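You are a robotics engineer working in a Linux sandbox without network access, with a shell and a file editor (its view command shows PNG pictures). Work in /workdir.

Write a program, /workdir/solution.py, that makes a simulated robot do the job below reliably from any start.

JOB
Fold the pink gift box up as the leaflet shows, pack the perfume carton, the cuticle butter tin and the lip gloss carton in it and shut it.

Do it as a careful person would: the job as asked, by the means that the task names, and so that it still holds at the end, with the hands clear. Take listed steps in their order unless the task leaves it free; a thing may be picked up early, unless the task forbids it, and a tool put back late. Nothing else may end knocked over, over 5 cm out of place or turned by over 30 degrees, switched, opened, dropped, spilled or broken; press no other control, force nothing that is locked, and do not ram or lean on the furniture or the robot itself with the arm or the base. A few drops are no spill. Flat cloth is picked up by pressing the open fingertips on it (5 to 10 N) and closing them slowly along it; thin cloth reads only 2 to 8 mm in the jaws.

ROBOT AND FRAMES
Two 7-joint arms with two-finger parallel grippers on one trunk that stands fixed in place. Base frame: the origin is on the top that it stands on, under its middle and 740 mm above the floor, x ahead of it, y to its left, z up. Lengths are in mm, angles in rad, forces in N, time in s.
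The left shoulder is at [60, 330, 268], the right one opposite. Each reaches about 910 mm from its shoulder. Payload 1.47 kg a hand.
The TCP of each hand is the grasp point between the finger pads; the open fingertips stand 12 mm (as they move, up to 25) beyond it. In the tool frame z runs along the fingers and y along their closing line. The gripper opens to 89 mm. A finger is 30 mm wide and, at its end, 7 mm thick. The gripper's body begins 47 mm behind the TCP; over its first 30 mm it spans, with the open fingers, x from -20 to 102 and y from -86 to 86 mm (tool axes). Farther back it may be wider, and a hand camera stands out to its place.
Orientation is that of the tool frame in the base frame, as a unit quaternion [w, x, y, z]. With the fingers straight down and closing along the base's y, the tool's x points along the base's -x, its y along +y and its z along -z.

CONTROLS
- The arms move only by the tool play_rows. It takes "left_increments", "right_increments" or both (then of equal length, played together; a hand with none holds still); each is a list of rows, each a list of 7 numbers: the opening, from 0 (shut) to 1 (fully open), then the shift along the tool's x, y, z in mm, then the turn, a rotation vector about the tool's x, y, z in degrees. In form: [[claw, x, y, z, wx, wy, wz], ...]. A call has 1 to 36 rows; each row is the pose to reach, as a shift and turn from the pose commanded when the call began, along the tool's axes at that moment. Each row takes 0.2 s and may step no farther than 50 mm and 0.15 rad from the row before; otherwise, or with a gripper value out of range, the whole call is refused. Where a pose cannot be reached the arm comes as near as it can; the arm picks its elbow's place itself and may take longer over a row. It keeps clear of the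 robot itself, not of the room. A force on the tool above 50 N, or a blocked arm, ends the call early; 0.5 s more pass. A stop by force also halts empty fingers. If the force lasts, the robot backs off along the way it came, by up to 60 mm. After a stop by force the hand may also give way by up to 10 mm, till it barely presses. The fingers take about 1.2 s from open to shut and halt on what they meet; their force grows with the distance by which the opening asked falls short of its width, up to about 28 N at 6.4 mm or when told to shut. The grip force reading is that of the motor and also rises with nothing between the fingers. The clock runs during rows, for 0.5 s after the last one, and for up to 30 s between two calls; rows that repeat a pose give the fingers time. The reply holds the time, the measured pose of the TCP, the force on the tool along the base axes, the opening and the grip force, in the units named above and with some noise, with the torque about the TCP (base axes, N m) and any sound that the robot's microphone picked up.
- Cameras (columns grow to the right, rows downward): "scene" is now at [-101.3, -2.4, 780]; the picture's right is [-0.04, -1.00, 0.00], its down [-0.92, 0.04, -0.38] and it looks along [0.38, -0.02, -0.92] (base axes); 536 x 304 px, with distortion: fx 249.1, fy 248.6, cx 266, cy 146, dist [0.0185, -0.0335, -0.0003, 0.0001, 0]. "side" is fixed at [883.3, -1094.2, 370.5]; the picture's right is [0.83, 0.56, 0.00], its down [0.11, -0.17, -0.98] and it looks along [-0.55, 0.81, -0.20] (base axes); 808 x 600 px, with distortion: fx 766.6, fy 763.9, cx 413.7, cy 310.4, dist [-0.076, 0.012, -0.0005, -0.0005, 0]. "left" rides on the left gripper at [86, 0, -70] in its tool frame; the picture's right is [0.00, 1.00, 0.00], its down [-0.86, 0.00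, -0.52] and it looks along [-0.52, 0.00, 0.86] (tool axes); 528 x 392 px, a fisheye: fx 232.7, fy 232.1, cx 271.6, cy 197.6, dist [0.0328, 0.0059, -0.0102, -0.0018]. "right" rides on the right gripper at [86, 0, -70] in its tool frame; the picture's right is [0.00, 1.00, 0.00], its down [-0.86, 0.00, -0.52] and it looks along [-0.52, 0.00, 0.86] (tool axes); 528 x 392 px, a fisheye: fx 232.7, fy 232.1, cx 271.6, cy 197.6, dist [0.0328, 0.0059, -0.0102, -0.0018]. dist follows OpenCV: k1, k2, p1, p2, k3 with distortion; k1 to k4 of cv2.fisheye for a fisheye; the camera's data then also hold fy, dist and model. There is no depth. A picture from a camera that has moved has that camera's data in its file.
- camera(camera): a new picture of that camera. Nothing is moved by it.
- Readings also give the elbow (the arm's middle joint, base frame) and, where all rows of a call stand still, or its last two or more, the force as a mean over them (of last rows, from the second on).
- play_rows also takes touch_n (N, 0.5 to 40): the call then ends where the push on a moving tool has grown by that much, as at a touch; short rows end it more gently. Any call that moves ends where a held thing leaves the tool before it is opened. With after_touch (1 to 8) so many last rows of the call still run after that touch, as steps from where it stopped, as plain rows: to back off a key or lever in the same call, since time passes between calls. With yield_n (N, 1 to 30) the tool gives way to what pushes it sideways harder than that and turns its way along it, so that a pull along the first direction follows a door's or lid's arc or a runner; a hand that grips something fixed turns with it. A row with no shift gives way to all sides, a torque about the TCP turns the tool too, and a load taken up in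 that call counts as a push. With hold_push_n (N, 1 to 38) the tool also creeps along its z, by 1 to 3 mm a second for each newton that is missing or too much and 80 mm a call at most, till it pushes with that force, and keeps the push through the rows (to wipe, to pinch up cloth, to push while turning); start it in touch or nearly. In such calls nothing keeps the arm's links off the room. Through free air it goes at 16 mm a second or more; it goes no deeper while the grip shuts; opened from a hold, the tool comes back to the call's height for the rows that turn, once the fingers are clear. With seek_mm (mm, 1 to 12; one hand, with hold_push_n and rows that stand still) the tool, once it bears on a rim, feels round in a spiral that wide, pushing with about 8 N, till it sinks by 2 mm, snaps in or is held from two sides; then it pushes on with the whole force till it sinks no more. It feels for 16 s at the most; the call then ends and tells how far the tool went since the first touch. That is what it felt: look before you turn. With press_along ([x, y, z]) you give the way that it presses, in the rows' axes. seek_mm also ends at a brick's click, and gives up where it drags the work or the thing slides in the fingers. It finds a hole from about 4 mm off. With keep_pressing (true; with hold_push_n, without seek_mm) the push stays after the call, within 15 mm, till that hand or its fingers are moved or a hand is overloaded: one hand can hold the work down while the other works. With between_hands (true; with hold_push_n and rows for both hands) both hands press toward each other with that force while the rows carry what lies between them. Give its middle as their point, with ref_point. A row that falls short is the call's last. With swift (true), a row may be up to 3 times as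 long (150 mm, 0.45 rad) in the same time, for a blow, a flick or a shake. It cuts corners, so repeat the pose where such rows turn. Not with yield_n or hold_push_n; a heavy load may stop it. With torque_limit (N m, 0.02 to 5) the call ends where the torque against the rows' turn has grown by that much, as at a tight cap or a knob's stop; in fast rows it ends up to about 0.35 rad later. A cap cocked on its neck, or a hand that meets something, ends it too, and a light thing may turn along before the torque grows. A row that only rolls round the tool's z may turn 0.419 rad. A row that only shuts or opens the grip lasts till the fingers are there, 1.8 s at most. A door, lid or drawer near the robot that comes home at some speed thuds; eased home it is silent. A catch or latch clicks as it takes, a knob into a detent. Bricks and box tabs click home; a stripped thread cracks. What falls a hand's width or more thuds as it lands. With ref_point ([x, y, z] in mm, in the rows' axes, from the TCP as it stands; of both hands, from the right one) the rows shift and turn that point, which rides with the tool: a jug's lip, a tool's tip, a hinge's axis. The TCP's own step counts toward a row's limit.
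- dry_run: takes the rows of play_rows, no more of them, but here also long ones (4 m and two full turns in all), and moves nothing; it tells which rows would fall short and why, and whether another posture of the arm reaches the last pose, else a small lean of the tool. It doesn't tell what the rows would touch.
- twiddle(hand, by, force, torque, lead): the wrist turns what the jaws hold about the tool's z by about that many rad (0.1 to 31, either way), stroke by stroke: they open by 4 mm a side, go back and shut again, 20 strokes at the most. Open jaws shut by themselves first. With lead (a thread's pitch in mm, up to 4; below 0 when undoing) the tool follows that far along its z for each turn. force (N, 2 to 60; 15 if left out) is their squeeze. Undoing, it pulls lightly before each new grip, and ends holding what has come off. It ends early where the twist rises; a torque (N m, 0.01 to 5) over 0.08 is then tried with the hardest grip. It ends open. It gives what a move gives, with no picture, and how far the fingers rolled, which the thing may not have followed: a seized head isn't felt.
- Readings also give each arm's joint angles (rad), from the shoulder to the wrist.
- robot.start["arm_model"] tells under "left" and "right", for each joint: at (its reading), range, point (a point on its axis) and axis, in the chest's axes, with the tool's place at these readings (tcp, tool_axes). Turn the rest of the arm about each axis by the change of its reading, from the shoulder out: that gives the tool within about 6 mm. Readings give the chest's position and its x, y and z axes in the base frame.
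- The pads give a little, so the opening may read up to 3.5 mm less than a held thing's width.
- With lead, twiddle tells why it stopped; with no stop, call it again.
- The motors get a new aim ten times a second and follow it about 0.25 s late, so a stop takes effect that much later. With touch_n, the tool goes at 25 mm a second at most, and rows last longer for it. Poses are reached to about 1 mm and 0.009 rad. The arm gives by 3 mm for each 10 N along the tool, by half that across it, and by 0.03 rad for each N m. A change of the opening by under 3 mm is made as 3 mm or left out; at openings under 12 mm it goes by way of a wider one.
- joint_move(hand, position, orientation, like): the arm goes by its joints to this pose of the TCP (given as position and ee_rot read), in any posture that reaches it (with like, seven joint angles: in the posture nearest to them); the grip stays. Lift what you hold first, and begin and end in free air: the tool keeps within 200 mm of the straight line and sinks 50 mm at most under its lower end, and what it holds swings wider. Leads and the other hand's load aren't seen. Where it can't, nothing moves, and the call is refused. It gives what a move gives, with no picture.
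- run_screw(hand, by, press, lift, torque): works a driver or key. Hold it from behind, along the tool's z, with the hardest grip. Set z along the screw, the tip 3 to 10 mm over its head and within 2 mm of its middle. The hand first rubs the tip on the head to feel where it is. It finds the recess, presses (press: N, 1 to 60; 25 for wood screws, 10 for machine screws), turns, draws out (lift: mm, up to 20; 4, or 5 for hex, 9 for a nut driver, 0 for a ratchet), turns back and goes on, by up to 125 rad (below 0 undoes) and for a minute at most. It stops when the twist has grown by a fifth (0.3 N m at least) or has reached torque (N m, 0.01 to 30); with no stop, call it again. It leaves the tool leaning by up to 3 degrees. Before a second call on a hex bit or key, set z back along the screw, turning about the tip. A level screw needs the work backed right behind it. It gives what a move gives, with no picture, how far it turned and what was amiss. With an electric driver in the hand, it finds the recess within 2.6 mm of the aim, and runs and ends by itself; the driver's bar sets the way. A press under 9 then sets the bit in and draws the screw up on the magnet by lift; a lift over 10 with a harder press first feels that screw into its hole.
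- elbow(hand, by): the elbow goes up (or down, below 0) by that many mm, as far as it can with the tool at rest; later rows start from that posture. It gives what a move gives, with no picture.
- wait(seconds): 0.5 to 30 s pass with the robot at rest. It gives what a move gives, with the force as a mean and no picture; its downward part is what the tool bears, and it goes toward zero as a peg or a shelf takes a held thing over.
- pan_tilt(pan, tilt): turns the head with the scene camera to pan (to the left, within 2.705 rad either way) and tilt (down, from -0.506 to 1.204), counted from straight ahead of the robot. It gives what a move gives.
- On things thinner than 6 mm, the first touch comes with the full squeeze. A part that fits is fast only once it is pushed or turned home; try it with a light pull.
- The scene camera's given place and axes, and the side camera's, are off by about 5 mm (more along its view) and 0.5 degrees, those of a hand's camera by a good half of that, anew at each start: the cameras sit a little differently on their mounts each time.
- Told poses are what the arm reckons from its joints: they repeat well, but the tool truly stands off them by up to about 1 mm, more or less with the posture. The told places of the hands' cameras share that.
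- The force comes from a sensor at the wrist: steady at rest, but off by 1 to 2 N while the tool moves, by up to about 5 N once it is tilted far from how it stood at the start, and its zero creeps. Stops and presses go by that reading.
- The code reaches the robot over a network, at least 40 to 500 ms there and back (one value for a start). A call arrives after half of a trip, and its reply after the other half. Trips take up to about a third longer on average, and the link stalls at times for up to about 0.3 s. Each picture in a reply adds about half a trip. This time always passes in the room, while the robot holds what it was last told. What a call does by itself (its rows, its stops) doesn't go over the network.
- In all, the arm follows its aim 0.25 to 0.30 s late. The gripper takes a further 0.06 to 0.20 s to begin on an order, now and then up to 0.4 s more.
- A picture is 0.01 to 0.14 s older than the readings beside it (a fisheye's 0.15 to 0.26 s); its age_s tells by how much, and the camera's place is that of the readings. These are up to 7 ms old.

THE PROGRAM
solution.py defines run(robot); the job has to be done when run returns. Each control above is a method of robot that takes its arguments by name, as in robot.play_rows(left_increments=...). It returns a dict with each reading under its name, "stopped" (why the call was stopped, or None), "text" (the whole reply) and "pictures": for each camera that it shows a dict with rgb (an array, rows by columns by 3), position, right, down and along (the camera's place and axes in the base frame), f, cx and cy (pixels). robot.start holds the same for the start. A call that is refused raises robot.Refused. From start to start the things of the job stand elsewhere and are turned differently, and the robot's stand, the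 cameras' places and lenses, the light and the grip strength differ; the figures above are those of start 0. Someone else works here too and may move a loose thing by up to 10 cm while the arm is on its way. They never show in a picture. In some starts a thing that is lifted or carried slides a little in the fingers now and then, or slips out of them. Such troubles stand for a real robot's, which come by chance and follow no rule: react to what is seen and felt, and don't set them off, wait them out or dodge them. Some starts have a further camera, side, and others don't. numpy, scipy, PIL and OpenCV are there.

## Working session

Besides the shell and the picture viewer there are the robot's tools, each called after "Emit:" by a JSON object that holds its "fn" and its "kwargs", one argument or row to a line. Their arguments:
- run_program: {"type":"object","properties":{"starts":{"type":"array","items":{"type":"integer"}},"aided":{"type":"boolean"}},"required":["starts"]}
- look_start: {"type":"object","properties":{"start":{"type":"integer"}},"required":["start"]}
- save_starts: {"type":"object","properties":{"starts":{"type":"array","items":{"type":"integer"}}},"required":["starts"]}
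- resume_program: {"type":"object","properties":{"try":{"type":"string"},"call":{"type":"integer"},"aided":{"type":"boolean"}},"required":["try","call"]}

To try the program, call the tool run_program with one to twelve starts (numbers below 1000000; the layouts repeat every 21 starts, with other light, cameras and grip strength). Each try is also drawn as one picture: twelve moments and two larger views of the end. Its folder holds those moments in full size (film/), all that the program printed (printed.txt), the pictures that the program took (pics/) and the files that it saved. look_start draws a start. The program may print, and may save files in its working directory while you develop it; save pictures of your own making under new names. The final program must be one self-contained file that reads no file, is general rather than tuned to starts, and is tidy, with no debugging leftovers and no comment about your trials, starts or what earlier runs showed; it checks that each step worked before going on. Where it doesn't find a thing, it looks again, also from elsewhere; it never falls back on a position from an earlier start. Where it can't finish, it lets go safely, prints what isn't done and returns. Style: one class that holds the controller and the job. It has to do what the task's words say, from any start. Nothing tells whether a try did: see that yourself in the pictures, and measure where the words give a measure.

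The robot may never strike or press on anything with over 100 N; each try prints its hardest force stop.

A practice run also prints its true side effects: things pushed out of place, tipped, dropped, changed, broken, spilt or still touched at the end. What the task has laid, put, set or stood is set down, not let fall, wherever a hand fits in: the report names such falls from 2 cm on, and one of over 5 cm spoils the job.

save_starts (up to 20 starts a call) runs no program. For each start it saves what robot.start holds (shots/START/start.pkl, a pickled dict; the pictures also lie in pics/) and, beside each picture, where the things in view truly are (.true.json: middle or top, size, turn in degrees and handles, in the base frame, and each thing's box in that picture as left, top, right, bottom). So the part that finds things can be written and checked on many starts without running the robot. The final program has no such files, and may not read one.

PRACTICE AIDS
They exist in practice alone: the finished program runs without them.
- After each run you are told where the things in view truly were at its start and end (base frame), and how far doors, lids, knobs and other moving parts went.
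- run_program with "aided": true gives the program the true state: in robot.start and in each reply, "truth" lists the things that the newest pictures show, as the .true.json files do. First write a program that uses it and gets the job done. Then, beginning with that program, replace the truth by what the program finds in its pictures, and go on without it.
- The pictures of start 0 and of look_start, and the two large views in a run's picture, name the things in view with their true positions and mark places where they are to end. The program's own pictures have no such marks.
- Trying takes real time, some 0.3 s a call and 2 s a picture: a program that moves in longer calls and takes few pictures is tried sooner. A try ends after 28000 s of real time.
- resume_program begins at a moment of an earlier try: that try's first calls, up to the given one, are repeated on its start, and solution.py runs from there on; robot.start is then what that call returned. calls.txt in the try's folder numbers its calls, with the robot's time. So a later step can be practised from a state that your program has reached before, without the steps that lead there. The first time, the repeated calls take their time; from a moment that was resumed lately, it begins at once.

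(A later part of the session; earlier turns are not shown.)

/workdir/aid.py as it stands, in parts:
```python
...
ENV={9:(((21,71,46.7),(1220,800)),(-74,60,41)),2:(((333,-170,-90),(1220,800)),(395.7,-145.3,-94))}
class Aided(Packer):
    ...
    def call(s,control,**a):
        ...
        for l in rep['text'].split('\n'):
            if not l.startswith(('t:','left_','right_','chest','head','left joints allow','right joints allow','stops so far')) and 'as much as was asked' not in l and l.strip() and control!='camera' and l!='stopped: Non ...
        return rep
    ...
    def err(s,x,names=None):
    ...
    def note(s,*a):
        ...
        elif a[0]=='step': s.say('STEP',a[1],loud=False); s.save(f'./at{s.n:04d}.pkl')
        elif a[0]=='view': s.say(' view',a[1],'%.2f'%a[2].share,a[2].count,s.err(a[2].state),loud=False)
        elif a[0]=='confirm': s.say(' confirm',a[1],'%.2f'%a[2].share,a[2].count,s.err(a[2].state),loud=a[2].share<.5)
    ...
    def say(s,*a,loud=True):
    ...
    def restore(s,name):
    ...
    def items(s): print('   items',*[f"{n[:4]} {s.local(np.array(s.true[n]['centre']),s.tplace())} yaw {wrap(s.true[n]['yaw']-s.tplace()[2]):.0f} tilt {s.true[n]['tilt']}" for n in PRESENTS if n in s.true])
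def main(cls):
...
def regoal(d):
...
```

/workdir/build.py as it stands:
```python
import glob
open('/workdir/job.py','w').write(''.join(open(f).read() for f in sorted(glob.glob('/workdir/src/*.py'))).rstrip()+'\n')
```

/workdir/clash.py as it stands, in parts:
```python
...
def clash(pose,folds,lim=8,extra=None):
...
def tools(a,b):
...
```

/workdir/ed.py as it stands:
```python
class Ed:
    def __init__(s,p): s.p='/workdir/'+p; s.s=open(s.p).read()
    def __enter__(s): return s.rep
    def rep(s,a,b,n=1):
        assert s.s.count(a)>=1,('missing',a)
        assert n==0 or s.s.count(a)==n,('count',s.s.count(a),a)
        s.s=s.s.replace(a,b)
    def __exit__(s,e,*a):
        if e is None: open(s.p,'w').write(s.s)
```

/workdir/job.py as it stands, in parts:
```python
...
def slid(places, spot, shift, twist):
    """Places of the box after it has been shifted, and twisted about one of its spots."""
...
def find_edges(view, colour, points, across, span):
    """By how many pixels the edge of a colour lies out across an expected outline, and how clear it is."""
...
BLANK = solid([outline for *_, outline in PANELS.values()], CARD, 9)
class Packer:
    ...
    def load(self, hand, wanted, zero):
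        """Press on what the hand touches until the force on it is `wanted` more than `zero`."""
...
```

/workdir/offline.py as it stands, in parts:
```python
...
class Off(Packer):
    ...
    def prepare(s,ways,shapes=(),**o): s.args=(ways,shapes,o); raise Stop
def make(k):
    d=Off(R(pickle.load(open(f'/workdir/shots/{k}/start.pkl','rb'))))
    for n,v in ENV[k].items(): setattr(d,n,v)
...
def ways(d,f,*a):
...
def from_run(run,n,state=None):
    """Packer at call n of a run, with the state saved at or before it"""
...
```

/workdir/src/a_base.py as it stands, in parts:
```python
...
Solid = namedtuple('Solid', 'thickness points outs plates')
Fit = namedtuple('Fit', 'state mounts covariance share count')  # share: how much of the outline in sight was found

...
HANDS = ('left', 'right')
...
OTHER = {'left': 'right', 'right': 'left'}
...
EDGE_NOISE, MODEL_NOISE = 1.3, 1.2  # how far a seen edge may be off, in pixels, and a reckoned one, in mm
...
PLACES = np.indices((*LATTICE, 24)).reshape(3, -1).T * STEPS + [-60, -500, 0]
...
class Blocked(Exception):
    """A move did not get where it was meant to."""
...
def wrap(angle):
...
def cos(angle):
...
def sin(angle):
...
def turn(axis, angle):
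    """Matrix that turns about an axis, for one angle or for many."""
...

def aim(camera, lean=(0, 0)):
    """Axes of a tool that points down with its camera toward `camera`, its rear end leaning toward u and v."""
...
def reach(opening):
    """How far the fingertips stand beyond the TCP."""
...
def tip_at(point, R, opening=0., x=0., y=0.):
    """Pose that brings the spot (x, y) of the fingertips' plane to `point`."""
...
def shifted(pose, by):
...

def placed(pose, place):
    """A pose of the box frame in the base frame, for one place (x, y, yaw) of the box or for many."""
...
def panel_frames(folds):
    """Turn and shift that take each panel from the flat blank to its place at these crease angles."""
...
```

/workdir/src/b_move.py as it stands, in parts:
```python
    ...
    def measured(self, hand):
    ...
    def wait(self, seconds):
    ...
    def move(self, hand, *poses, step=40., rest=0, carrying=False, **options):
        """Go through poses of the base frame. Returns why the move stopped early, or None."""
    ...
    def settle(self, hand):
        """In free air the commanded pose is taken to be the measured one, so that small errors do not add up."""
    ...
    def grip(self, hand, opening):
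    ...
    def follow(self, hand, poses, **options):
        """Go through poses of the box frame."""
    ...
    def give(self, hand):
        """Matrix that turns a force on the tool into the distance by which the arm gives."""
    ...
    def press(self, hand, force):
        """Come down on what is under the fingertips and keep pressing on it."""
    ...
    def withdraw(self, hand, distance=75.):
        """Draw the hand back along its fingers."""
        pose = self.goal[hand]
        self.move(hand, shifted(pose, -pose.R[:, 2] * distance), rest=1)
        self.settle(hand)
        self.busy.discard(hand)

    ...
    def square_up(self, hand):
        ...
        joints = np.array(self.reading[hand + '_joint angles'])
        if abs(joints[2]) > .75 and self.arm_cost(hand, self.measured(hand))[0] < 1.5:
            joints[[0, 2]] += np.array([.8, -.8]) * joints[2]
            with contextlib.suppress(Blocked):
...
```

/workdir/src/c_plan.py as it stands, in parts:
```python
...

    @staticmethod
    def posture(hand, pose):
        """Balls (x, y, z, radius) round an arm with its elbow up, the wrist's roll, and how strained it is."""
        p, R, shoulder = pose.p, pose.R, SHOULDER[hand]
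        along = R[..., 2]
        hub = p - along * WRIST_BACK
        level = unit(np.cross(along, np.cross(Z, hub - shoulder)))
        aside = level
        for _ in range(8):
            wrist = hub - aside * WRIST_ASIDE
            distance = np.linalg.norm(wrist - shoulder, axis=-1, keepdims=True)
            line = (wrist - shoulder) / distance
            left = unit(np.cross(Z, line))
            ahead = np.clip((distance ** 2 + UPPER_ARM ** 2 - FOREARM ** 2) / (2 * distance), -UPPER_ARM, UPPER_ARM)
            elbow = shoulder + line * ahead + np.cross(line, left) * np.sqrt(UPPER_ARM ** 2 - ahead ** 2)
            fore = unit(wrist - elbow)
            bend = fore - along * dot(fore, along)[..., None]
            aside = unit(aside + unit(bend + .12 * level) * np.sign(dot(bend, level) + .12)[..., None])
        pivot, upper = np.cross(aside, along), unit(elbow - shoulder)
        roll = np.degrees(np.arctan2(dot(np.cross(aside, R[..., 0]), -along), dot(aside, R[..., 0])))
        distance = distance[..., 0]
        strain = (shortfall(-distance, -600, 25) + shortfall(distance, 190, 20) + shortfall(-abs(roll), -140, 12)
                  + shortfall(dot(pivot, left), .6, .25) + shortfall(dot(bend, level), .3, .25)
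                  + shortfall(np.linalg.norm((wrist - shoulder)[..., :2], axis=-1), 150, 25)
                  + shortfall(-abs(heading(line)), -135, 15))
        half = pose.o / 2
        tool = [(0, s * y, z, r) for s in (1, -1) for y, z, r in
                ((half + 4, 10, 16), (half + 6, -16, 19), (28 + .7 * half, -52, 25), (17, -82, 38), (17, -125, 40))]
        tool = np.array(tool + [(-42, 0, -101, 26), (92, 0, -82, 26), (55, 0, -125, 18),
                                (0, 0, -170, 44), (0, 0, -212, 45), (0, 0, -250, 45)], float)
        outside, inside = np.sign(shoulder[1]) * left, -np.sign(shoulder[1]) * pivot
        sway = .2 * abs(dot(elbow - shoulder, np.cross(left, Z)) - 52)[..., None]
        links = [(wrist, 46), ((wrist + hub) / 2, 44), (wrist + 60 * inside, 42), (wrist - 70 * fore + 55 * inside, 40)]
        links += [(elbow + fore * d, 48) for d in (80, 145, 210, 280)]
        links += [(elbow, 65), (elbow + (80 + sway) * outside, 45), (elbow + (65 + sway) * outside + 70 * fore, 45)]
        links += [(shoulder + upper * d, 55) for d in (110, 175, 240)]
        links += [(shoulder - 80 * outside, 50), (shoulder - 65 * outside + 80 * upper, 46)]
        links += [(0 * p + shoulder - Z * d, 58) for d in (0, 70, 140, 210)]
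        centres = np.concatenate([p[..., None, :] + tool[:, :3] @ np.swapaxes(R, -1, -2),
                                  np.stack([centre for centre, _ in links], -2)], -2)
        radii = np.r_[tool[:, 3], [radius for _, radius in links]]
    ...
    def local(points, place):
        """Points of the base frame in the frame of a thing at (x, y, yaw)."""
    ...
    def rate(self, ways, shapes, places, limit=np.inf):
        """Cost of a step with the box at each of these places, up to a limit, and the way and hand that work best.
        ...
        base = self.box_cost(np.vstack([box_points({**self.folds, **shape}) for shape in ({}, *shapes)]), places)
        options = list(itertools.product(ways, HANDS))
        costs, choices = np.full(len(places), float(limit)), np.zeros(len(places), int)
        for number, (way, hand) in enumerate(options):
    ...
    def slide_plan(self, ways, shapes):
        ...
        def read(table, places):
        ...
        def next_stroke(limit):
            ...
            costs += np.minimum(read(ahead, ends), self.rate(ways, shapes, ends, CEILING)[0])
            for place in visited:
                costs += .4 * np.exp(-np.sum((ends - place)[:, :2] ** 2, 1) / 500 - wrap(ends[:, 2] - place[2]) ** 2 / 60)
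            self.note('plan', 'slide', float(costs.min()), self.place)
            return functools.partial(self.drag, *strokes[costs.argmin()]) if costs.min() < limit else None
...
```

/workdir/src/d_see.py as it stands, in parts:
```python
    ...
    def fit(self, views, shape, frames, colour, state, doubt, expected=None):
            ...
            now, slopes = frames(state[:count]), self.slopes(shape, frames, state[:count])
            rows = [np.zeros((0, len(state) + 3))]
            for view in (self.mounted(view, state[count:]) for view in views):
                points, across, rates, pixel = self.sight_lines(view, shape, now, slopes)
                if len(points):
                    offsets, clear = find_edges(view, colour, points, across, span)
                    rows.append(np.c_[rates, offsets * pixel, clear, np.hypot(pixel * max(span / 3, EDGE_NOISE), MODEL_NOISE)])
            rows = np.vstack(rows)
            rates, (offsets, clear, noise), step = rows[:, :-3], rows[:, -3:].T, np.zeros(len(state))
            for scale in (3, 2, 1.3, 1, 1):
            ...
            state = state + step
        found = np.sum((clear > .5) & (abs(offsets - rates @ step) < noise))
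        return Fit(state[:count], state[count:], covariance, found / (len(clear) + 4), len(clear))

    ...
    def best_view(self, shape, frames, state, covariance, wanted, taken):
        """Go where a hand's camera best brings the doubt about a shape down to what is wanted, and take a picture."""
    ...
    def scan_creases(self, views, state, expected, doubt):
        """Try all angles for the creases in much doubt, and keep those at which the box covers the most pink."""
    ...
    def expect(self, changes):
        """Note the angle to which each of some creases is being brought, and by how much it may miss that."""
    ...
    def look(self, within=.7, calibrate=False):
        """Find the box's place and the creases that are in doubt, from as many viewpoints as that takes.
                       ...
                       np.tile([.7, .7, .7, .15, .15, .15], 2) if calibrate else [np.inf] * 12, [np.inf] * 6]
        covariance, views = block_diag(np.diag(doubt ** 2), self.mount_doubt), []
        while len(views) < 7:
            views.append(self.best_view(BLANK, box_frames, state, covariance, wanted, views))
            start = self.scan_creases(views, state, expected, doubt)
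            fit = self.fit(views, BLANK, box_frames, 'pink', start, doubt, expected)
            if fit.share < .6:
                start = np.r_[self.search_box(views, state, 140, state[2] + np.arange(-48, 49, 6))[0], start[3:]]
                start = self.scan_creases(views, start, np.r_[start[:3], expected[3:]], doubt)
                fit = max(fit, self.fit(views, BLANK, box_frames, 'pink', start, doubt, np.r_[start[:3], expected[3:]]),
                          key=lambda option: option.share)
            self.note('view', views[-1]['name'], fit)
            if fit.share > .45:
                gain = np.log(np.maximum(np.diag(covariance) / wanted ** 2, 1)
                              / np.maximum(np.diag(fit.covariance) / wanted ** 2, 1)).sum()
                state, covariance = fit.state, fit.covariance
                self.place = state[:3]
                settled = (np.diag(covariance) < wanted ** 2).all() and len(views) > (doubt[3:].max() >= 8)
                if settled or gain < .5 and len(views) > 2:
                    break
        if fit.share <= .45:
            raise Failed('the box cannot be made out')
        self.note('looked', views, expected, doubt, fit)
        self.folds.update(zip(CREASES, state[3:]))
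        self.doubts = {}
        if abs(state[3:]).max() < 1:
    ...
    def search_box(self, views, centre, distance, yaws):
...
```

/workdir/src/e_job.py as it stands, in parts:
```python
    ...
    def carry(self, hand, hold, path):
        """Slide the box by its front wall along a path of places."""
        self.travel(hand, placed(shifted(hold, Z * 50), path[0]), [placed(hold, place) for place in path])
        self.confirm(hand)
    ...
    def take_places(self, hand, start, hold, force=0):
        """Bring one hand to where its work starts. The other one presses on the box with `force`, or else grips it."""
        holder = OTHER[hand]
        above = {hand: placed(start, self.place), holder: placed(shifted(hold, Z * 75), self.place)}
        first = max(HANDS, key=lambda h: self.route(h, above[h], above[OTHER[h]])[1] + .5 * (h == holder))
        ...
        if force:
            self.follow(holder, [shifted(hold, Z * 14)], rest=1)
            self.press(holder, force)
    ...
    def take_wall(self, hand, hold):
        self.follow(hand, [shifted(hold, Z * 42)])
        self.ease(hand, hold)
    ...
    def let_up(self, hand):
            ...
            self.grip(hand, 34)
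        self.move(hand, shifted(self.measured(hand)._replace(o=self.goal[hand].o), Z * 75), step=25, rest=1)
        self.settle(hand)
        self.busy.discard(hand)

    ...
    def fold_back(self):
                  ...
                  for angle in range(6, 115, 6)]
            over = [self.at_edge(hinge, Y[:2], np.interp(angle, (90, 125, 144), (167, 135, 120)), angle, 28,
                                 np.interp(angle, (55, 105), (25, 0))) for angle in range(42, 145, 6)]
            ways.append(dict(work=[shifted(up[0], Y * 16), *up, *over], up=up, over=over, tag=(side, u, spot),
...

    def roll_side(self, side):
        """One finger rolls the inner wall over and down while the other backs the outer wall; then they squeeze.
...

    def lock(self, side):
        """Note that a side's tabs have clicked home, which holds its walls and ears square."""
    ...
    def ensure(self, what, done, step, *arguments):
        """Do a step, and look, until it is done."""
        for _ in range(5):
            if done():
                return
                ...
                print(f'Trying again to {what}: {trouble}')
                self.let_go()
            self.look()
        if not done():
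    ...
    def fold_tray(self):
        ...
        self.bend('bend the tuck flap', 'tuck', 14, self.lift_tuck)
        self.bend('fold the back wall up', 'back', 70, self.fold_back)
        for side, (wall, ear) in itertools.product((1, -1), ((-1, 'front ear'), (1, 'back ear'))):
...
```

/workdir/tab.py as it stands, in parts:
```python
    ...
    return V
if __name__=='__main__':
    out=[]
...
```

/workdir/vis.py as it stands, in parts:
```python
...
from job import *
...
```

```bash
cd /workdir
cat > t.py <<'E'
from ed import Ed
import re
with Ed('src/a_base.py') as rep:
    rep("""Fit = namedtuple('Fit', 'state mounts covariance share count')  # share: how much of the outline in sight was found""",
        """Fit = namedtuple('Fit', 'state mounts covariance share latest count')  # shares of the outline in sight that were found""")
    rep('''def placed(pose, place):''','''def backed(pose, distance):
    """A pose drawn back along its fingers."""
    return shifted(pose, -pose.R[..., 2] * distance)


def placed(pose, place):''')
with Ed('src/a_c_class.py') as rep:
    rep('''        self.doubts = {}''','''        self.shunned = []  # places of the box where the present step has gone wrong
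        self.doubts = {}''')
with Ed('src/b_move.py') as rep:
    rep('''        pose = self.goal[hand]
        self.move(hand, shifted(pose, -pose.R[:, 2] * distance), rest=1)''','''        self.move(hand, backed(self.goal[hand], distance), rest=1)''')
    rep("abs(joints[2]) > .75 and","abs(joints[2]) > .35 and")
    rep("np.array([.8, -.8]) * joints[2]","np.array([1, -1]) * joints[2]")
with Ed('src/c_plan.py') as rep:
    rep('''        options = list(itertools.product(ways, HANDS))
''','''        base += 3 * nearness(places, self.shunned, 45, 20)
        options = list(itertools.product(ways, HANDS))
''')
    rep('''            for place in visited:
                costs += .4 * np.exp(-np.sum((ends - place)[:, :2] ** 2, 1) / 500 - wrap(ends[:, 2] - place[2]) ** 2 / 60)
''','''            costs += .4 * nearness(ends, visited, 22, 8)
''')
with Ed('src/a_base.py') as rep:
    rep('''def aim(camera''','''def nearness(places, others, distance, angle):
    """For each place, about how many of the others lie within a distance and an angle of it."""
    apart = places[:, None] - np.reshape(others, (-1, 3))
    return np.exp(-np.sum((apart[..., :2] / distance) ** 2, -1) - (wrap(apart[..., 2]) / angle) ** 2).sum(1)


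def aim(camera''')
with Ed('src/d_see.py') as rep:
    rep('''            rows = [np.zeros((0, len(state) + 3))]
''','''            rows = []
''')
    rep('''                if len(points):
                    offsets, clear = find_edges(view, colour, points, across, span)
                    rows.append(np.c_[rates, offsets * pixel, clear, np.hypot(pixel * max(span / 3, EDGE_NOISE), MODEL_NOISE)])
            rows = np.vstack(rows)
''','''                offsets, clear = find_edges(view, colour, points, across, span) if len(points) else (pixel, pixel)
                rows.append(np.c_[rates, offsets * pixel, clear, np.hypot(pixel * max(span / 3, EDGE_NOISE), MODEL_NOISE)])
            latest, rows = len(rows[-1]), np.vstack(rows)
''')
    rep('''        found = np.sum((clear > .5) & (abs(offsets - rates @ step) < noise))
        return Fit(state[:count], state[count:], covariance, found / (len(clear) + 4), len(clear))''',
'''        found = (clear > .5) & (abs(offsets - rates @ step) < noise)
        return Fit(state[:count], state[count:], covariance, found.sum() / (len(found) + 4),
                   found[len(found) - latest:].sum() / (latest + 4), len(found))''')
    s=open('src/d_see.py').read()
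    a=s.index("        covariance, views = block_diag(np.diag(doubt ** 2), self.mount_doubt), []"); b=s.index("        if fit.share <= .45:")
    rep(s[a:b],'''        covariance, views = block_diag(np.diag(doubt ** 2), self.mount_doubt), []

        def attempt(pictures, anew):
            place = self.search_box(pictures, state, 150, state[2] + np.arange(-48, 49, 6))[0] if anew else state[:3]
            mean = np.r_[place, expected[3:]]
            start = self.scan_creases(pictures, np.r_[place, state[3:]], mean, doubt)
            return pictures, self.fit(pictures, BLANK, box_frames, 'pink', start, doubt, mean)
        for _ in range(8):
            views.append(self.best_view(BLANK, box_frames, state, covariance, wanted, views))
            fits = [attempt(views, False)]
            if fits[0][1].latest < .6:  # The box may have been moved, even since the picture before.
                fits += [attempt(views[first:], True) for first in {0, len(views) - 1}]
            kept, fit = max(fits, key=lambda option: option[1].latest + .15 * (len(option[0]) == len(views)))
            self.note('view', views[-1]['name'], fit)
            if fit.share > .45:
                gain = np.log(np.maximum(np.diag(covariance) / wanted ** 2, 1)
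                              / np.maximum(np.diag(fit.covariance) / wanted ** 2, 1)).sum()
                views, state, covariance = kept, fit.state, fit.covariance
                self.place = state[:3]
                settled = (np.diag(covariance) < wanted ** 2).all() and len(views) > (doubt[3:].max() >= 8)
                if fit.latest > .5 and (settled or gain < .5 and len(views) > 2):
                    break
''')
with Ed('src/e_job.py') as rep:
    rep("placed(shifted(hold, Z * 50), path[0])","placed(backed(hold, 50), path[0])")
    rep("placed(shifted(hold, Z * 75), self.place)","placed(backed(hold, 75), self.place)")
    rep("self.follow(hand, [shifted(hold, Z * 42)])","self.follow(hand, [backed(hold, 42)])")
    rep("self.follow(holder, [shifted(hold, Z * 14)], rest=1)","self.follow(holder, [backed(shifted(hold, Z * 14), 20), shifted(hold, Z * 14)], rest=1)")
    rep("self.move(hand, shifted(self.measured(hand)._replace(o=self.goal[hand].o), Z * 75), step=25, rest=1)\n        self.settle(hand)\n        self.busy.discard(hand)",
        "self.settle(hand)\n        self.withdraw(hand)")
    s=open('src/e_job.py').read()
    a=s.index("    def roll_side(self, side):"); b=s.index("    def lock(self, side):")
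    rep(s[a:b],'''    @staticmethod
    def over_side(side, u, z, lean, opening=0.):
        """The hand across a side wall, leaning outward, with the edge of its inner finger's pad at (u, z)."""
        R = aim(-Y, (side * lean, -8))
        return tip_at((side * u, -10, z), R, opening, y=-np.sign(side * R[0, 1]) * opening / 2)

    def raising(self, side):
        """Poses in which shut fingers get under a side flap and swing it upright."""
        keys, outer, top, inner = [], *(self.folds[part, side] for part in ('outer', 'top', 'inner'))
        curl = max(top + inner, 48)
        for angle in np.linspace(outer, 78, 7):
            turned, shift = panel_frames({('outer', side): angle, ('top', side): top, ('inner', side): curl - top})['inner', side]
            u, _, z = turned @ [side * 181, 0, -6] + shift
            keys.append((side * u, z, np.clip(95 - angle - curl, 18, 44)))
        keys[:0] = [(keys[0][0] + out, max(keys[0][1] - 20, 9) + up, keys[0][2]) for out, up in ((70, 40), (70, 0), (22, 0))]
        return [self.over_side(side, *key) for key in keys + [(94, 81, 18), (92, 75, 15)]]

    def rolling(self, side, outer):
        """Poses in which one finger stands the outer wall up and the other one rolls the inner wall down behind it."""
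        keys = [(93.3 + 48 * cos(angle) + 1.5 - 60, 1.5 + 48 * sin(angle) + 60, 45, 85) for angle in np.linspace(outer - 14, 90, 5)]
        keys += [(55, 82, 38, 51), (72, 70, 28, 26), (76, 61, 18, 21), (71, 53, 8, 25), (65, 41, 0, 31), (61, 30, 0, 35),
                 (70, 24, 0, 26), (78, 25, 0, 18), (84.8, 27, 0, 10)]
        poses = [self.over_side(side, *key) for key in keys]
        return [backed(poses[0], 55), *poses]

    def ear_hold(self, side):
        """A grip on the tips of both ears of a side. Pushed down, it stands the front and the back wall square."""
        front, back = (54 - (49 - 28 * cos(self.folds[wall])) / sin(self.folds[wall]) for wall in ('front', 'back'))
        return tip_at((side * 92, 3 + (back - front) / 2, 23), aim(-Y, (0, -14)), 44.)

    def roll_side(self, side):
        """Stand a side flap up, crease its ridge, roll it in over the ears and press its tabs home.

        The crease under the ridge is stiffer than the one beyond it, so it only bends when the ridge itself is pressed.
        """
        creased, holder_presses = self.folds['top', side] > 32, not self.locked
        raising = [] if creased else self.raising(side)
        rolling = self.rolling(side, self.folds['outer', side] if creased else 50)
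        holds = [self.ear_hold(-side)] if holder_presses else self.far_holds(side)
        way, hand = self.prepare([dict(work=raising + rolling, hold=hold) for hold in holds])
        self.take_places(hand, way['work'][0], way['hold'])
        self.expect({'front': (None, 5), 'back': (None, 8), 'lid': (None, 5), ('outer', side): (55, 20), ('top', side): (50, 20),
                     ('inner', side): (30, 20), **{(ear, end): (None, 5) for ear in ('front ear', 'back ear') for end in (1, -1)}})
        if holder_presses:
            self.note('clamped', self.reading[OTHER[hand] + '_opening'])
            self.press(OTHER[hand], 20)
            self.note('square', self.measured(OTHER[hand]).p[2] - reach(0))
        clicks = self.clicks
        if not creased:
            self.follow(hand, raising[:2], step=20)
            self.follow(hand, raising[2:], step=12)
            self.note('raised')
            sag = self.give(hand) @ turn(Z, self.place[2]) @ [side * .3, 0, 1]
            for u, z, force in ((91, 71, 10), (90, 71, 20), (87, 69, 20), (83, 66, 16)):
                self.move(hand, shifted(placed(self.over_side(side, u, z, 15), self.place), -sag * force), step=2, rest=1)
                self.note('ridge', self.local(self.measured(hand).p + self.measured(hand).R[:, 2] * reach(0), self.place))
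            self.wait(6)
            self.follow(hand, [self.over_side(side, 100, 95, 20), self.over_side(side, 150, 135, 40)], step=20)
            self.note('off')
            self.follow(hand, rolling[:1], rest=3)
        for k, pose in enumerate(rolling[1:]):
            self.follow(hand, [pose], step=12, rest=1)
            self.note('roll', k)
        self.grip(hand, 0)
        self.note('shut', self.reading[hand + '_opening'])
        if not 6.5 < self.measured(hand).o < 13:
            raise Blocked('the side walls did not close over the ears')
        self.grip(hand, 22)
        self.note('open')
        ridge = self.over_side(side, 88.5, 76, 0)
        self.follow(hand, [shifted(ridge, Z * 6)._replace(o=22), ridge], rest=5)
        self.note('above')
        self.press(hand, 28)
        self.note('pressed')
        if self.clicks > clicks:
            self.lock(side)
        self.withdraw(hand, 70)
        self.let_up(OTHER[hand])

''')
    rep('''        for _ in range(5):
            if done():''','''        self.shunned = []
        for _ in range(5):
            if done():''')
    rep('''                self.let_go()
            self.look()''','''                self.shunned.append(self.place)
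                self.let_go()
            self.look()''')
    rep("self.bend('fold the back wall up', 'back', 70,","self.bend('fold the back wall up', 'back', 72,")
    rep("angle, 28,\n                                 np.interp(angle, (55, 105), (25, 0))) for angle in range(42, 145, 6)]","angle, 28,\n                                 np.interp(angle, (55, 105), (25, 0))) for angle in range(42, 151, 6)]")
with Ed('aid.py') as rep:
    rep("s.say('  !',l[:150],loud=","'hardest' in l or s.say('  !',l[:150],loud=")
    rep("'%.2f'%a[2].share,a[2].count,s.err(a[2].state),loud=False)","'%.2f %.2f'%(a[2].share,a[2].latest),a[2].count,s.err(a[2].state),loud=False)")
E
python t.py; python build.py; cat > t.py <<'E'
from offline import *
import clash
d=from_run('runs/063_start0',381); side=-1
print({k:round(v) for k,v in d.folds.items() if abs(v)>2})
h=d.ear_hold(1); 
for b in (75,42,20,0): print('hold',b,clash.clash(backed(h,b),d.folds), '|', clash.clash(backed(h,b),{**d.folds,'back':86,'lid':5,'tuck':26}))
F={**d.folds,'front':91,'back':91,'lid':5,'tuck':26,('front ear',1):90,('back ear',1):90}
hd=shifted(h,-Z*15)._replace(o=3); print('down',clash.clash(hd,F)); 
for b in (20,45,75): print('up',b,clash.clash(backed(hd._replace(o=34),b),F))
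R=d.rolling(side,50)
for k,P in enumerate(R):
    o=[52,52,52,63,76,90][k] if k<6 else 90
    print(k,clash.clash(P,{**F,('outer',side):o,('top',side):55,('inner',side):32},6),clash.tools(P,hd))
for P in (d.over_side(side,100,95,20),d.over_side(side,150,135,40)): print(clash.clash(P,{**F,('outer',side):52,('top',side):55,('inner',side):32},9))
w,sh,_=ways(d,d.roll_side,side); import why; why.explain(d,w,sh,d.place)
for k in (0,2,3,6,8,9,13):
    e=make(k); e.folds=dict(d.folds); o=[]
    for s in (1,-1):
        e.folds['inner',s]=26; e.folds['inner',-s]=0
        w,sh,_=ways(e,e.roll_side,s); c,_=e.rate(w,sh,PLACES,8); o+=[round(c.min(),1),PLACES[c.argmin()],int((c<2).sum())]
    print(k,*o)
E
python t.py
```

```text
{'front': 84, 'back': 72, 'lid': 4, 'tuck': 24, ('front ear', 1): 85, ('back ear', 1): 81, ('front ear', -1): 81, ('back ear', -1): 80, ('top', -1): 3, ('inner', -1): 25}
hold 75  | 
hold 42  | 
hold 20  | 
hold 0 fe+:kn-=8 | fe+:kn-=8
down floor:tip-=0 fe+:kn+=-4 be+:fin+=-2 o+:tip-=0 table=3
up 20 
up 45 tuck:side=3
up 75 tuck:side=-1
0  (np.float64(146.0), 'body')
1 i-:fin-=-1 (np.float64(108.0), 'body0')
2 o-:tip+=2 t-:fin+=4 (np.float64(100.0), 'body0')
3 o-:tip+=-0 t-:fin+=4 (np.float64(91.0), 'body')
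4 o-:tip+=-1 (np.float64(80.0), 'body')
5 fe-:tip+=-3 be-:tip+=1 o-:tip+=-1 w-:side=5 (np.float64(69.0), 'body')
6 fe-:tip+=-3 be-:tip+=3 o-:tip+=-0 (np.float64(88.0), 'body0')
7 fe-:tip+=-2 o-:tip+=-1 t-:tip+=3 i-:tip-=-2 (np.float64(96.0), 'body')
8 tuck:body=3 fe-:tip+=-2 o-:tip+=1 t-:fin+=4 i-:tip-=-4 (np.float64(88.0), 'body')
9 tuck:side=-6 fe-:tip+=-2 be-:tip+=4 o-:tip+=1 t-:fin+=3 i-:fin-=-7 (np.float64(72.0), 'body')
10 tuck:side=-1 fe-:tip+=-3 be-:tip+=-1 o-:fin+=1 t-:fin+=1 i-:fin-=-7 (np.float64(58.0), 'body')
11 tuck:wrist=4 fe-:fin+=-3 be-:tip+=-1 o-:fin+=1 t-:fin+=1 i-:fin-=-4 (np.float64(55.0), 'body')
12 tuck:wrist=5 fe-:fin+=-3 be-:tip+=-1 o-:fin+=1 t-:fin+=1 i-:fin2-=-6 (np.float64(63.0), 'body')
13 tuck:wrist=5 fe-:fin+=-3 be-:tip+=-1 o-:fin+=1 t-:fin+=1 i-:fin2-=-6 (np.float64(70.0), 'body')
14 tuck:wrist=5 fe-:fin+=-4 be-:tip+=-1 o-:fin+=0 t-:fin+=0 i-:fin2-=-5 (np.float64(76.0), 'body')
tuck:body=7 i-:tip-=3

cost 78.3 right None box 0.0 feet 26.0 wall 152.0 leaf 291.0 tray 243.0
 hold p=[ 299. -277.   46.] strain=0.7 roll=42 wall=138 leaf=263 post=160 own=376 col=79 tray=238 cost=0.7
  0 p=[ 180. -617.   67.] strain=0.0 roll=67 wall=-96 leaf=292 post=284 own=228 col=845 tray=448 cost=77.5 gap (56, 267) edge 118
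  5 p=[ 214. -531.   72.] strain=0.0 roll=46 wall=68 leaf=285 post=258 own=169 col=693 tray=428 cost=0.0 gap (57, 167) edge 141
  10 p=[ 240. -462.  104.] strain=0.0 roll=33 wall=144 leaf=264 post=197 own=124 col=617 tray=416 cost=0.0 gap (64, 101) edge 114
  16 p=[ 244. -447.   88.] strain=0.0 roll=57 wall=70 leaf=289 post=260 own=134 col=659 tray=429 cost=0.0 gap (56, 55) edge 110
  21 p=[ 246. -449.   76.] strain=0.0 roll=20 wall=196 leaf=259 post=201 own=114 col=574 tray=409 cost=0.0 gap (61, 62) edge 109
  26 p=[ 245. -451.   52.] strain=0.1 roll=9 wall=220 leaf=265 post=220 own=112 col=556 tray=406 cost=0.1 gap (34, 57) edge 110
0 0.6 [ 260. -320.   75.] 21 0.0 [ 280. -160.   90.] 85
2 3.2 [ 260. -160.   75.] 0 0.3 [ 220. -140.  105.] 57
3 3.5 [ 280. -200.   90.] 0 0.4 [ 220. -140.  105.] 52
6 0.4 [200. -20.  75.] 18 0.0 [220. -60. 105.] 115
8 0.0 [220.  40.  75.] 79 0.4 [220.  40. 105.] 18
9 0.0 [240.  20.  75.] 96 0.0 [ 280. -100.   90.] 312
13 1.2 [ 240. -100.   75.] 1 0.0 [ 220. -120.  105.] 46
```

```bash
cd /workdir; cat > t.py <<'E'
from offline import *
import why
d=from_run('runs/063_start0',381)
e=from_run('runs/063_start2',406); base=dict(d.folds); print(e.place,e.table,e.leaflet)
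for locked in (set(),{5}):
  for s in (1,-1):
    e.locked=locked; e.folds=dict(base); e.folds['inner',s]=26; e.folds['inner',-s]=0
    w,sh,_=ways(e,e.roll_side,s); c,_=e.rate(w,sh,PLACES,12); print(s,' '.join(f'{y}:{c[PLACES[:,2]==y].min():.1f}' for y in range(0,360,15) if c[PLACES[:,2]==y].min()<12))
    if not locked and s==-1:
        for y in (195,270):
            c,_=e.rate(w,sh,PLACES[PLACES[:,2]==y],200); p=PLACES[PLACES[:,2]==y][c.argmin()]; print(p); why.explain(e,w,sh,p)
E
python t.py | cut -c1-260
```

```text
[336.20984478 140.83243543 209.76512986] (array([ 340., -165.,  270.]), [np.float64(1220.0), np.float64(810.0)]) [ 395.98943731 -144.12799885  265.88617271]
1 15:10.1 30:9.3 45:4.4 60:4.8 75:1.2 90:3.2 270:8.3 285:5.8
-1 75:3.3 90:0.4 105:0.3 120:1.6 135:7.5 240:12.0 255:11.2
[  60. -160.  195.]
cost 16.4 left None box 0.0 feet 42.0 wall 464.0 leaf 119.0 tray 253.0
 hold p=[ -29. -183.   46.] strain=2.2 roll=-10 wall=296 leaf=371 post=16 own=74 col=319 tray=233 cost=5.1
  0 p=[315. -79.  67.] strain=0.0 roll=131 wall=106 leaf=16 post=194 own=324 col=267 tray=372 cost=1.4 gap (275, 267) edge 380
  5 p=[ 226. -102.   72.] strain=0.7 roll=150 wall=96 leaf=145 post=108 own=281 col=172 tray=352 cost=0.7 gap (179, 167) edge 291
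  10 p=[ 155. -121.  104.] strain=3.5 roll=162 wall=88 leaf=224 post=56 own=275 col=109 tray=349 cost=3.6 gap (118, 101) edge 219
  16 p=[ 140. -127.   88.] strain=0.0 roll=140 wall=103 leaf=171 post=54 own=278 col=107 tray=336 cost=0.1 gap (111, 55) edge 204
  21 p=[ 140. -125.   76.] strain=8.6 roll=175 wall=82 leaf=224 post=22 own=275 col=91 tray=342 cost=9.1 gap (72, 62) edge 205
  26 p=[ 143. -124.   52.] strain=8.2 roll=-174 wall=79 leaf=223 post=7 own=275 col=91 tray=332 cost=11.1 gap (58, 57) edge 208
[320. -60. 270.]
cost 13.4 left None box 0.5 feet 345.0 wall 289.0 leaf 17.0 tray 184.0
 hold p=[ 319. -152.   46.] strain=0.0 roll=127 wall=326 leaf=64 post=155 own=150 col=375 tray=257 cost=0.1
  0 p=[308. 207.  67.] strain=1.3 roll=135 wall=-25 leaf=162 post=193 own=80 col=490 tray=651 cost=10.8 gap (317, 267) edge 237
  5 p=[307. 115.  72.] strain=3.3 roll=-161 wall=-25 leaf=112 post=146 own=150 col=366 tray=559 cost=12.9 gap (202, 167) edge 329
  10 p=[307.  42. 104.] strain=0.0 roll=-140 wall=-5 leaf=118 post=114 own=206 col=298 tray=492 cost=2.2 gap (121, 101) edge 371
  16 p=[309.  26.  88.] strain=6.4 roll=-79 wall=23 leaf=95 post=114 own=146 col=305 tray=447 cost=6.6 gap (111, 55) edge 373
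  21 p=[307.  27.  76.] strain=0.0 roll=-126 wall=43 leaf=103 post=96 own=243 col=279 tray=453 cost=0.1 gap (95, 62) edge 371
  26 p=[306.  30.  52.] strain=0.0 roll=-119 wall=72 leaf=92 post=90 own=249 col=272 tray=448 cost=0.0 gap (84, 57) edge 371
1 0:10.8 15:5.5 30:4.0 45:7.3 60:5.7 75:1.0 90:2.8 105:9.1 120:6.9 135:9.1 195:8.8 210:8.1 270:9.5 285:9.0 345:10.4
-1 15:7.3 30:10.8 75:1.6 90:0.3 105:1.5 120:5.0 135:4.8 180:9.1 195:5.3 225:10.3 255:11.5 270:11.8
```

```bash
cd /workdir; sed -i 's/R = aim(-Y, (side \* lean, -8))/R = aim(-Y, (side * lean, -11))/' src/e_job.py; python build.py
cat > dry.py <<'E'
import sys,time
from offline import *
np.set_printoptions(precision=0,suppress=True)
class Dry(Packer):
    def note(s,*a):
        if a[0]=='plan' and not isinstance(a[1],str): s.last=(a[1],a[2])
    def look(s,*a,**k): pass
    def carry(s,hand,hold,path): s.place=path[-1].copy(); s.place[2]=wrap(s.place[2]); s.moves+='c'
    def drag(s,spots,shift,twist): s.place=slid(s.place,spots[0],shift,twist); s.moves+='t' if twist else 'd'
    def prepare(s,*a):
        s.choice=super().prepare(*a); raise Stop
    def op(s,name,res,f,*a):
        s.moves=''; t=time.process_time(); bad=''
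        try: f(*a)
        except Stop: pass
        except Blocked: bad='!!'
        s.out.append(f'{name}{bad}:{s.moves}{s.last[0]:.1f}{s.last[1][0]}'+(str(s.place).replace(' ]',']').replace('[ ','[').replace('  ',' ') if s.moves else '')); s.folds.update(res)
def dry(k):
    d=Dry(R(pickle.load(open(f'/workdir/shots/{k}/start.pkl','rb'))))
    for n,v in ENV[k].items(): setattr(d,n,v)
    d.out=[]; d.op('F',{'front':84},d.fold_front); d.op('T',{'tuck':24},d.lift_tuck); d.op('B',{'back':80,'lid':4},d.fold_back)
    for s,(w,e) in itertools.product((1,-1),((-1,'front ear'),(1,'back ear'))): d.op(e[0]+'+-'[s<0],{(e,s):82},d.fold_ear,s,w)
    for s in (-1,1):
        d.op('L',{('inner',s):26,('top',s):3},d.lift_side,s); d.op('R',{},d.roll_side,s); d.lock(s)
        if s<0: d.op('tip',{'lid':-13},d.tip_lid_back)
    d.op('CT',{'tuck':88},d.crease_tuck)
    for s in (1,-1): d.op('W',{('wing',s):89},d.fold_wing,s)
    d.op('S',{'lid':76},d.shut_lid); d.op('P',{},d.press_lid)
    print(k,*d.out,flush=True)
if __name__=='__main__':
    for k in sys.argv[1:]: dry(int(k))
E
(python dry.py 0 1 2 3 4 5 6 8 9 10 11 13 14 15 16 17 19 > v/dry.txt 2>&1 &)
cat > solution.py <<'E'
import sys; sys.path.insert(0,'/workdir')
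from aid import *
@main(Aided)
def run(d):
    d.restore('/workdir/runs/063_start0/at0363.pkl'); regoal(d); d.n=381; d.place=np.array([220.8,20.8,180.2]); d.quiet=True
    d.look()
    d.roll_side(-1); d.look(); d.note('step','after')
    if d.locked:
        d.ensure('tip the lid back', lambda: d.folds['lid'] < -7, d.tip_lid_back)
        d.ensure('bend a side flap', lambda: d.folds['inner',1] > 15, d.lift_side, 1)
        d.note('step','roll2'); d.roll_side(1); d.look(); d.note('step','after')
    import resource; print('rss',resource.getrusage(resource.RUSAGE_SELF).ru_maxrss//1024)
E
```

```text
(no output)
```

Emit:
{"fn": "resume_program", "kwargs": {
  "try": "063_start0",
  "call": 381,
  "aided": true
}}

```text
start 0: the program ran to its end; ended at 1232 s after 45 calls; force stops 1, the hardest at 52 N; side effects: gift is still touched; gift right front ear is still touched; gift right back ear is still touched; gift right side is still touched; gift left roll is still touched; gift left inner is still touched; picture: runs/064_start0/film.png
truly, at the start (base frame, mm): pink gift box middle [195.0, -210.0, 2.0], turned 90.0 degrees; perfume carton middle [242.0, 240.0, 13.0], turned -6.0 degrees; pink gift box inside top [191.0, -210.0, 3.0], turned 90.0 degrees; cuticle butter tin middle [234.0, 160.0, 13.0], turned -6.0 degrees; lip gloss carton middle [249.0, 309.0, 13.0], turned -6.0 degrees; pink gift box right front ear middle [279.0, -96.0, 2.0], turned to -0.0 degrees (shut 90.0, open 0.0); pink gift box front wall middle [281.0, -210.0, 2.0], turned to 0.0 degrees (shut 90.0, open 0.0); pink gift box right outer wall middle [195.0, -85.0, 2.0], turned to -0.0 degrees (shut 90.0, open 0.0); present tray middle [241.0, 230.0,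 5.0], turned -6.0 degrees; pink gift box right wall top middle [194.0, -51.0, 2.0], turned to 0.0 degrees (shut 90.0, open 0.0); pink gift box right inner wall middle [194.0, -16.0, 2.0], turned to 0.0 degrees (shut 90.0, open 0.0); pink gift box left front ear middle [280.0, -324.0, 2.0], turned to -0.0 degrees (shut 90.0, open 0.0); pink gift box right back ear middle [111.0, -97.0, 2.0], turned to 0.0 degrees (shut 90.0, open 0.0); pink gift box back wall middle [110.0, -211.0, 2.0], turned to -0.0 degrees (shut 90.0, open 0.0); pink gift box left outer wall middle [196.0, -335.0, 2.0], turned to -0.0 degrees (shut 90.0, open 0.0); pink gift box left wall top middle [197.0, -370.0, 2.0], turned to 0.0 degrees (shut 90.0, open 0.0)
truly, at the end (base frame, mm): pink gift box middle [217.0, -147.0, 2.0], turned 106.0 degrees; perfume carton middle [242.0, 240.0, 13.0], turned -6.0 degrees; pink gift box inside top [213.0, -148.0, 3.0], turned 106.0 degrees; cuticle butter tin middle [234.0, 160.0, 13.0], turned -6.0 degrees; lip gloss carton middle [249.0, 309.0, 13.0], turned -6.0 degrees; pink gift box left inner wall middle [244.0, -243.0, 96.0], turned to 38.5 degrees (shut 90.0, open 0.0); pink gift box right front ear middle [223.0, -52.0, 33.0], turned to 90.2 degrees (shut 90.0, open 0.0); pink gift box left wall top middle [248.0, -256.0, 65.0], turned to 6.8 degrees (shut 90.0, open 0.0); pink gift box right back ear middle [160.0, -70.0, 34.0], turned to 89.9 degrees (shut 90.0, open 0.0); pink gift box right outer wall middle [182.0, -27.0, 2.0], turned to 0.0 degrees (shut 90.0, open 0.0); pink gift box left front ear middle [273.0, -226.0, 33.0], turned to 87.1 degrees (shut 90.0, open 0.0); pink gift box left outer wall middle [245.0, -246.0, 32.0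], turned to 72.2 degrees (shut 90.0, open 0.0); pink gift box left back ear middle [210.0, -245.0, 34.0], turned to 86.2 degrees (shut 90.0, open 0.0); pink gift box right wall top middle [173.0, 6.0, 2.0], turned to 0.0 degrees (shut 90.0, open 0.0); pink gift box left lid wing middle [186.0, -266.0, 117.0], turned to 0.3 degrees (shut 90.0, open 0.0); pink gift box front wall middle [271.0, -132.0, 33.0], turned to 86.7 degrees (shut 90.0, open 0.0)
truly, parts that move: pink gift box right front ear turns from 90 (shut) to 0 (open) degrees: -0 at the start, -10 to 139.5 on the way, 90.2 at the end; pink gift box front wall turns from 90 (shut) to 0 (open) degrees: 0 at the start, 0 to 139.8 on the way, 86.7 at the end; pink gift box right outer wall turns from 90 (shut) to 0 (open) degrees: -0 at the start, -0 to 1.7 on the way, 0 at the end; pink gift box right wall top turns from 90 (shut) to 0 (open) degrees: 0 at the start, 0 to 0.1 on the way, 0 at the end; pink gift box right inner wall turns from 90 (shut) to 0 (open) degrees: 0 at the start, -0.1 to 0 on the way, -0.1 at the end; pink gift box left front ear turns from 90 (shut) to 0 (open) degrees: -0 at the start, -10 to 140.1 on the way, 87.1 at the end; pink gift box right back ear turns from 90 (shut) to 0 (open) degrees: 0 at the start, -1 to 137.3 on the way, 89.9 at the end; pink gift box back wall turns from 90 (shut) to 0 (open) degrees: -0 at the start, -0.1 to 139.1 on the way, 84.1 at the end
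BLOCKED 426 stopped in row 3 (right hand): the force on the tool passed its limit at 52 N (the readings are from after the stop); the commanded pose is now the measured one [[0.84, 0.23, 0.32, 2.43, 0.3, 0.54, 1.15], [-0.03, -0.56, 0.52, 2.94, 0.38, 0.9, -0.14]]
         ~^^^    d.roll_side(-1); d.look(); d.note('step','after')  File "/workdir/job.py", line 1413, in roll_side    ~~~~~~~~~~~^^^^^^^^^^^^^^^^^^^^^^^^^^^^^^^    return self.move(hand, *(placed(pose, self.place) for pose in poses), **options)
```

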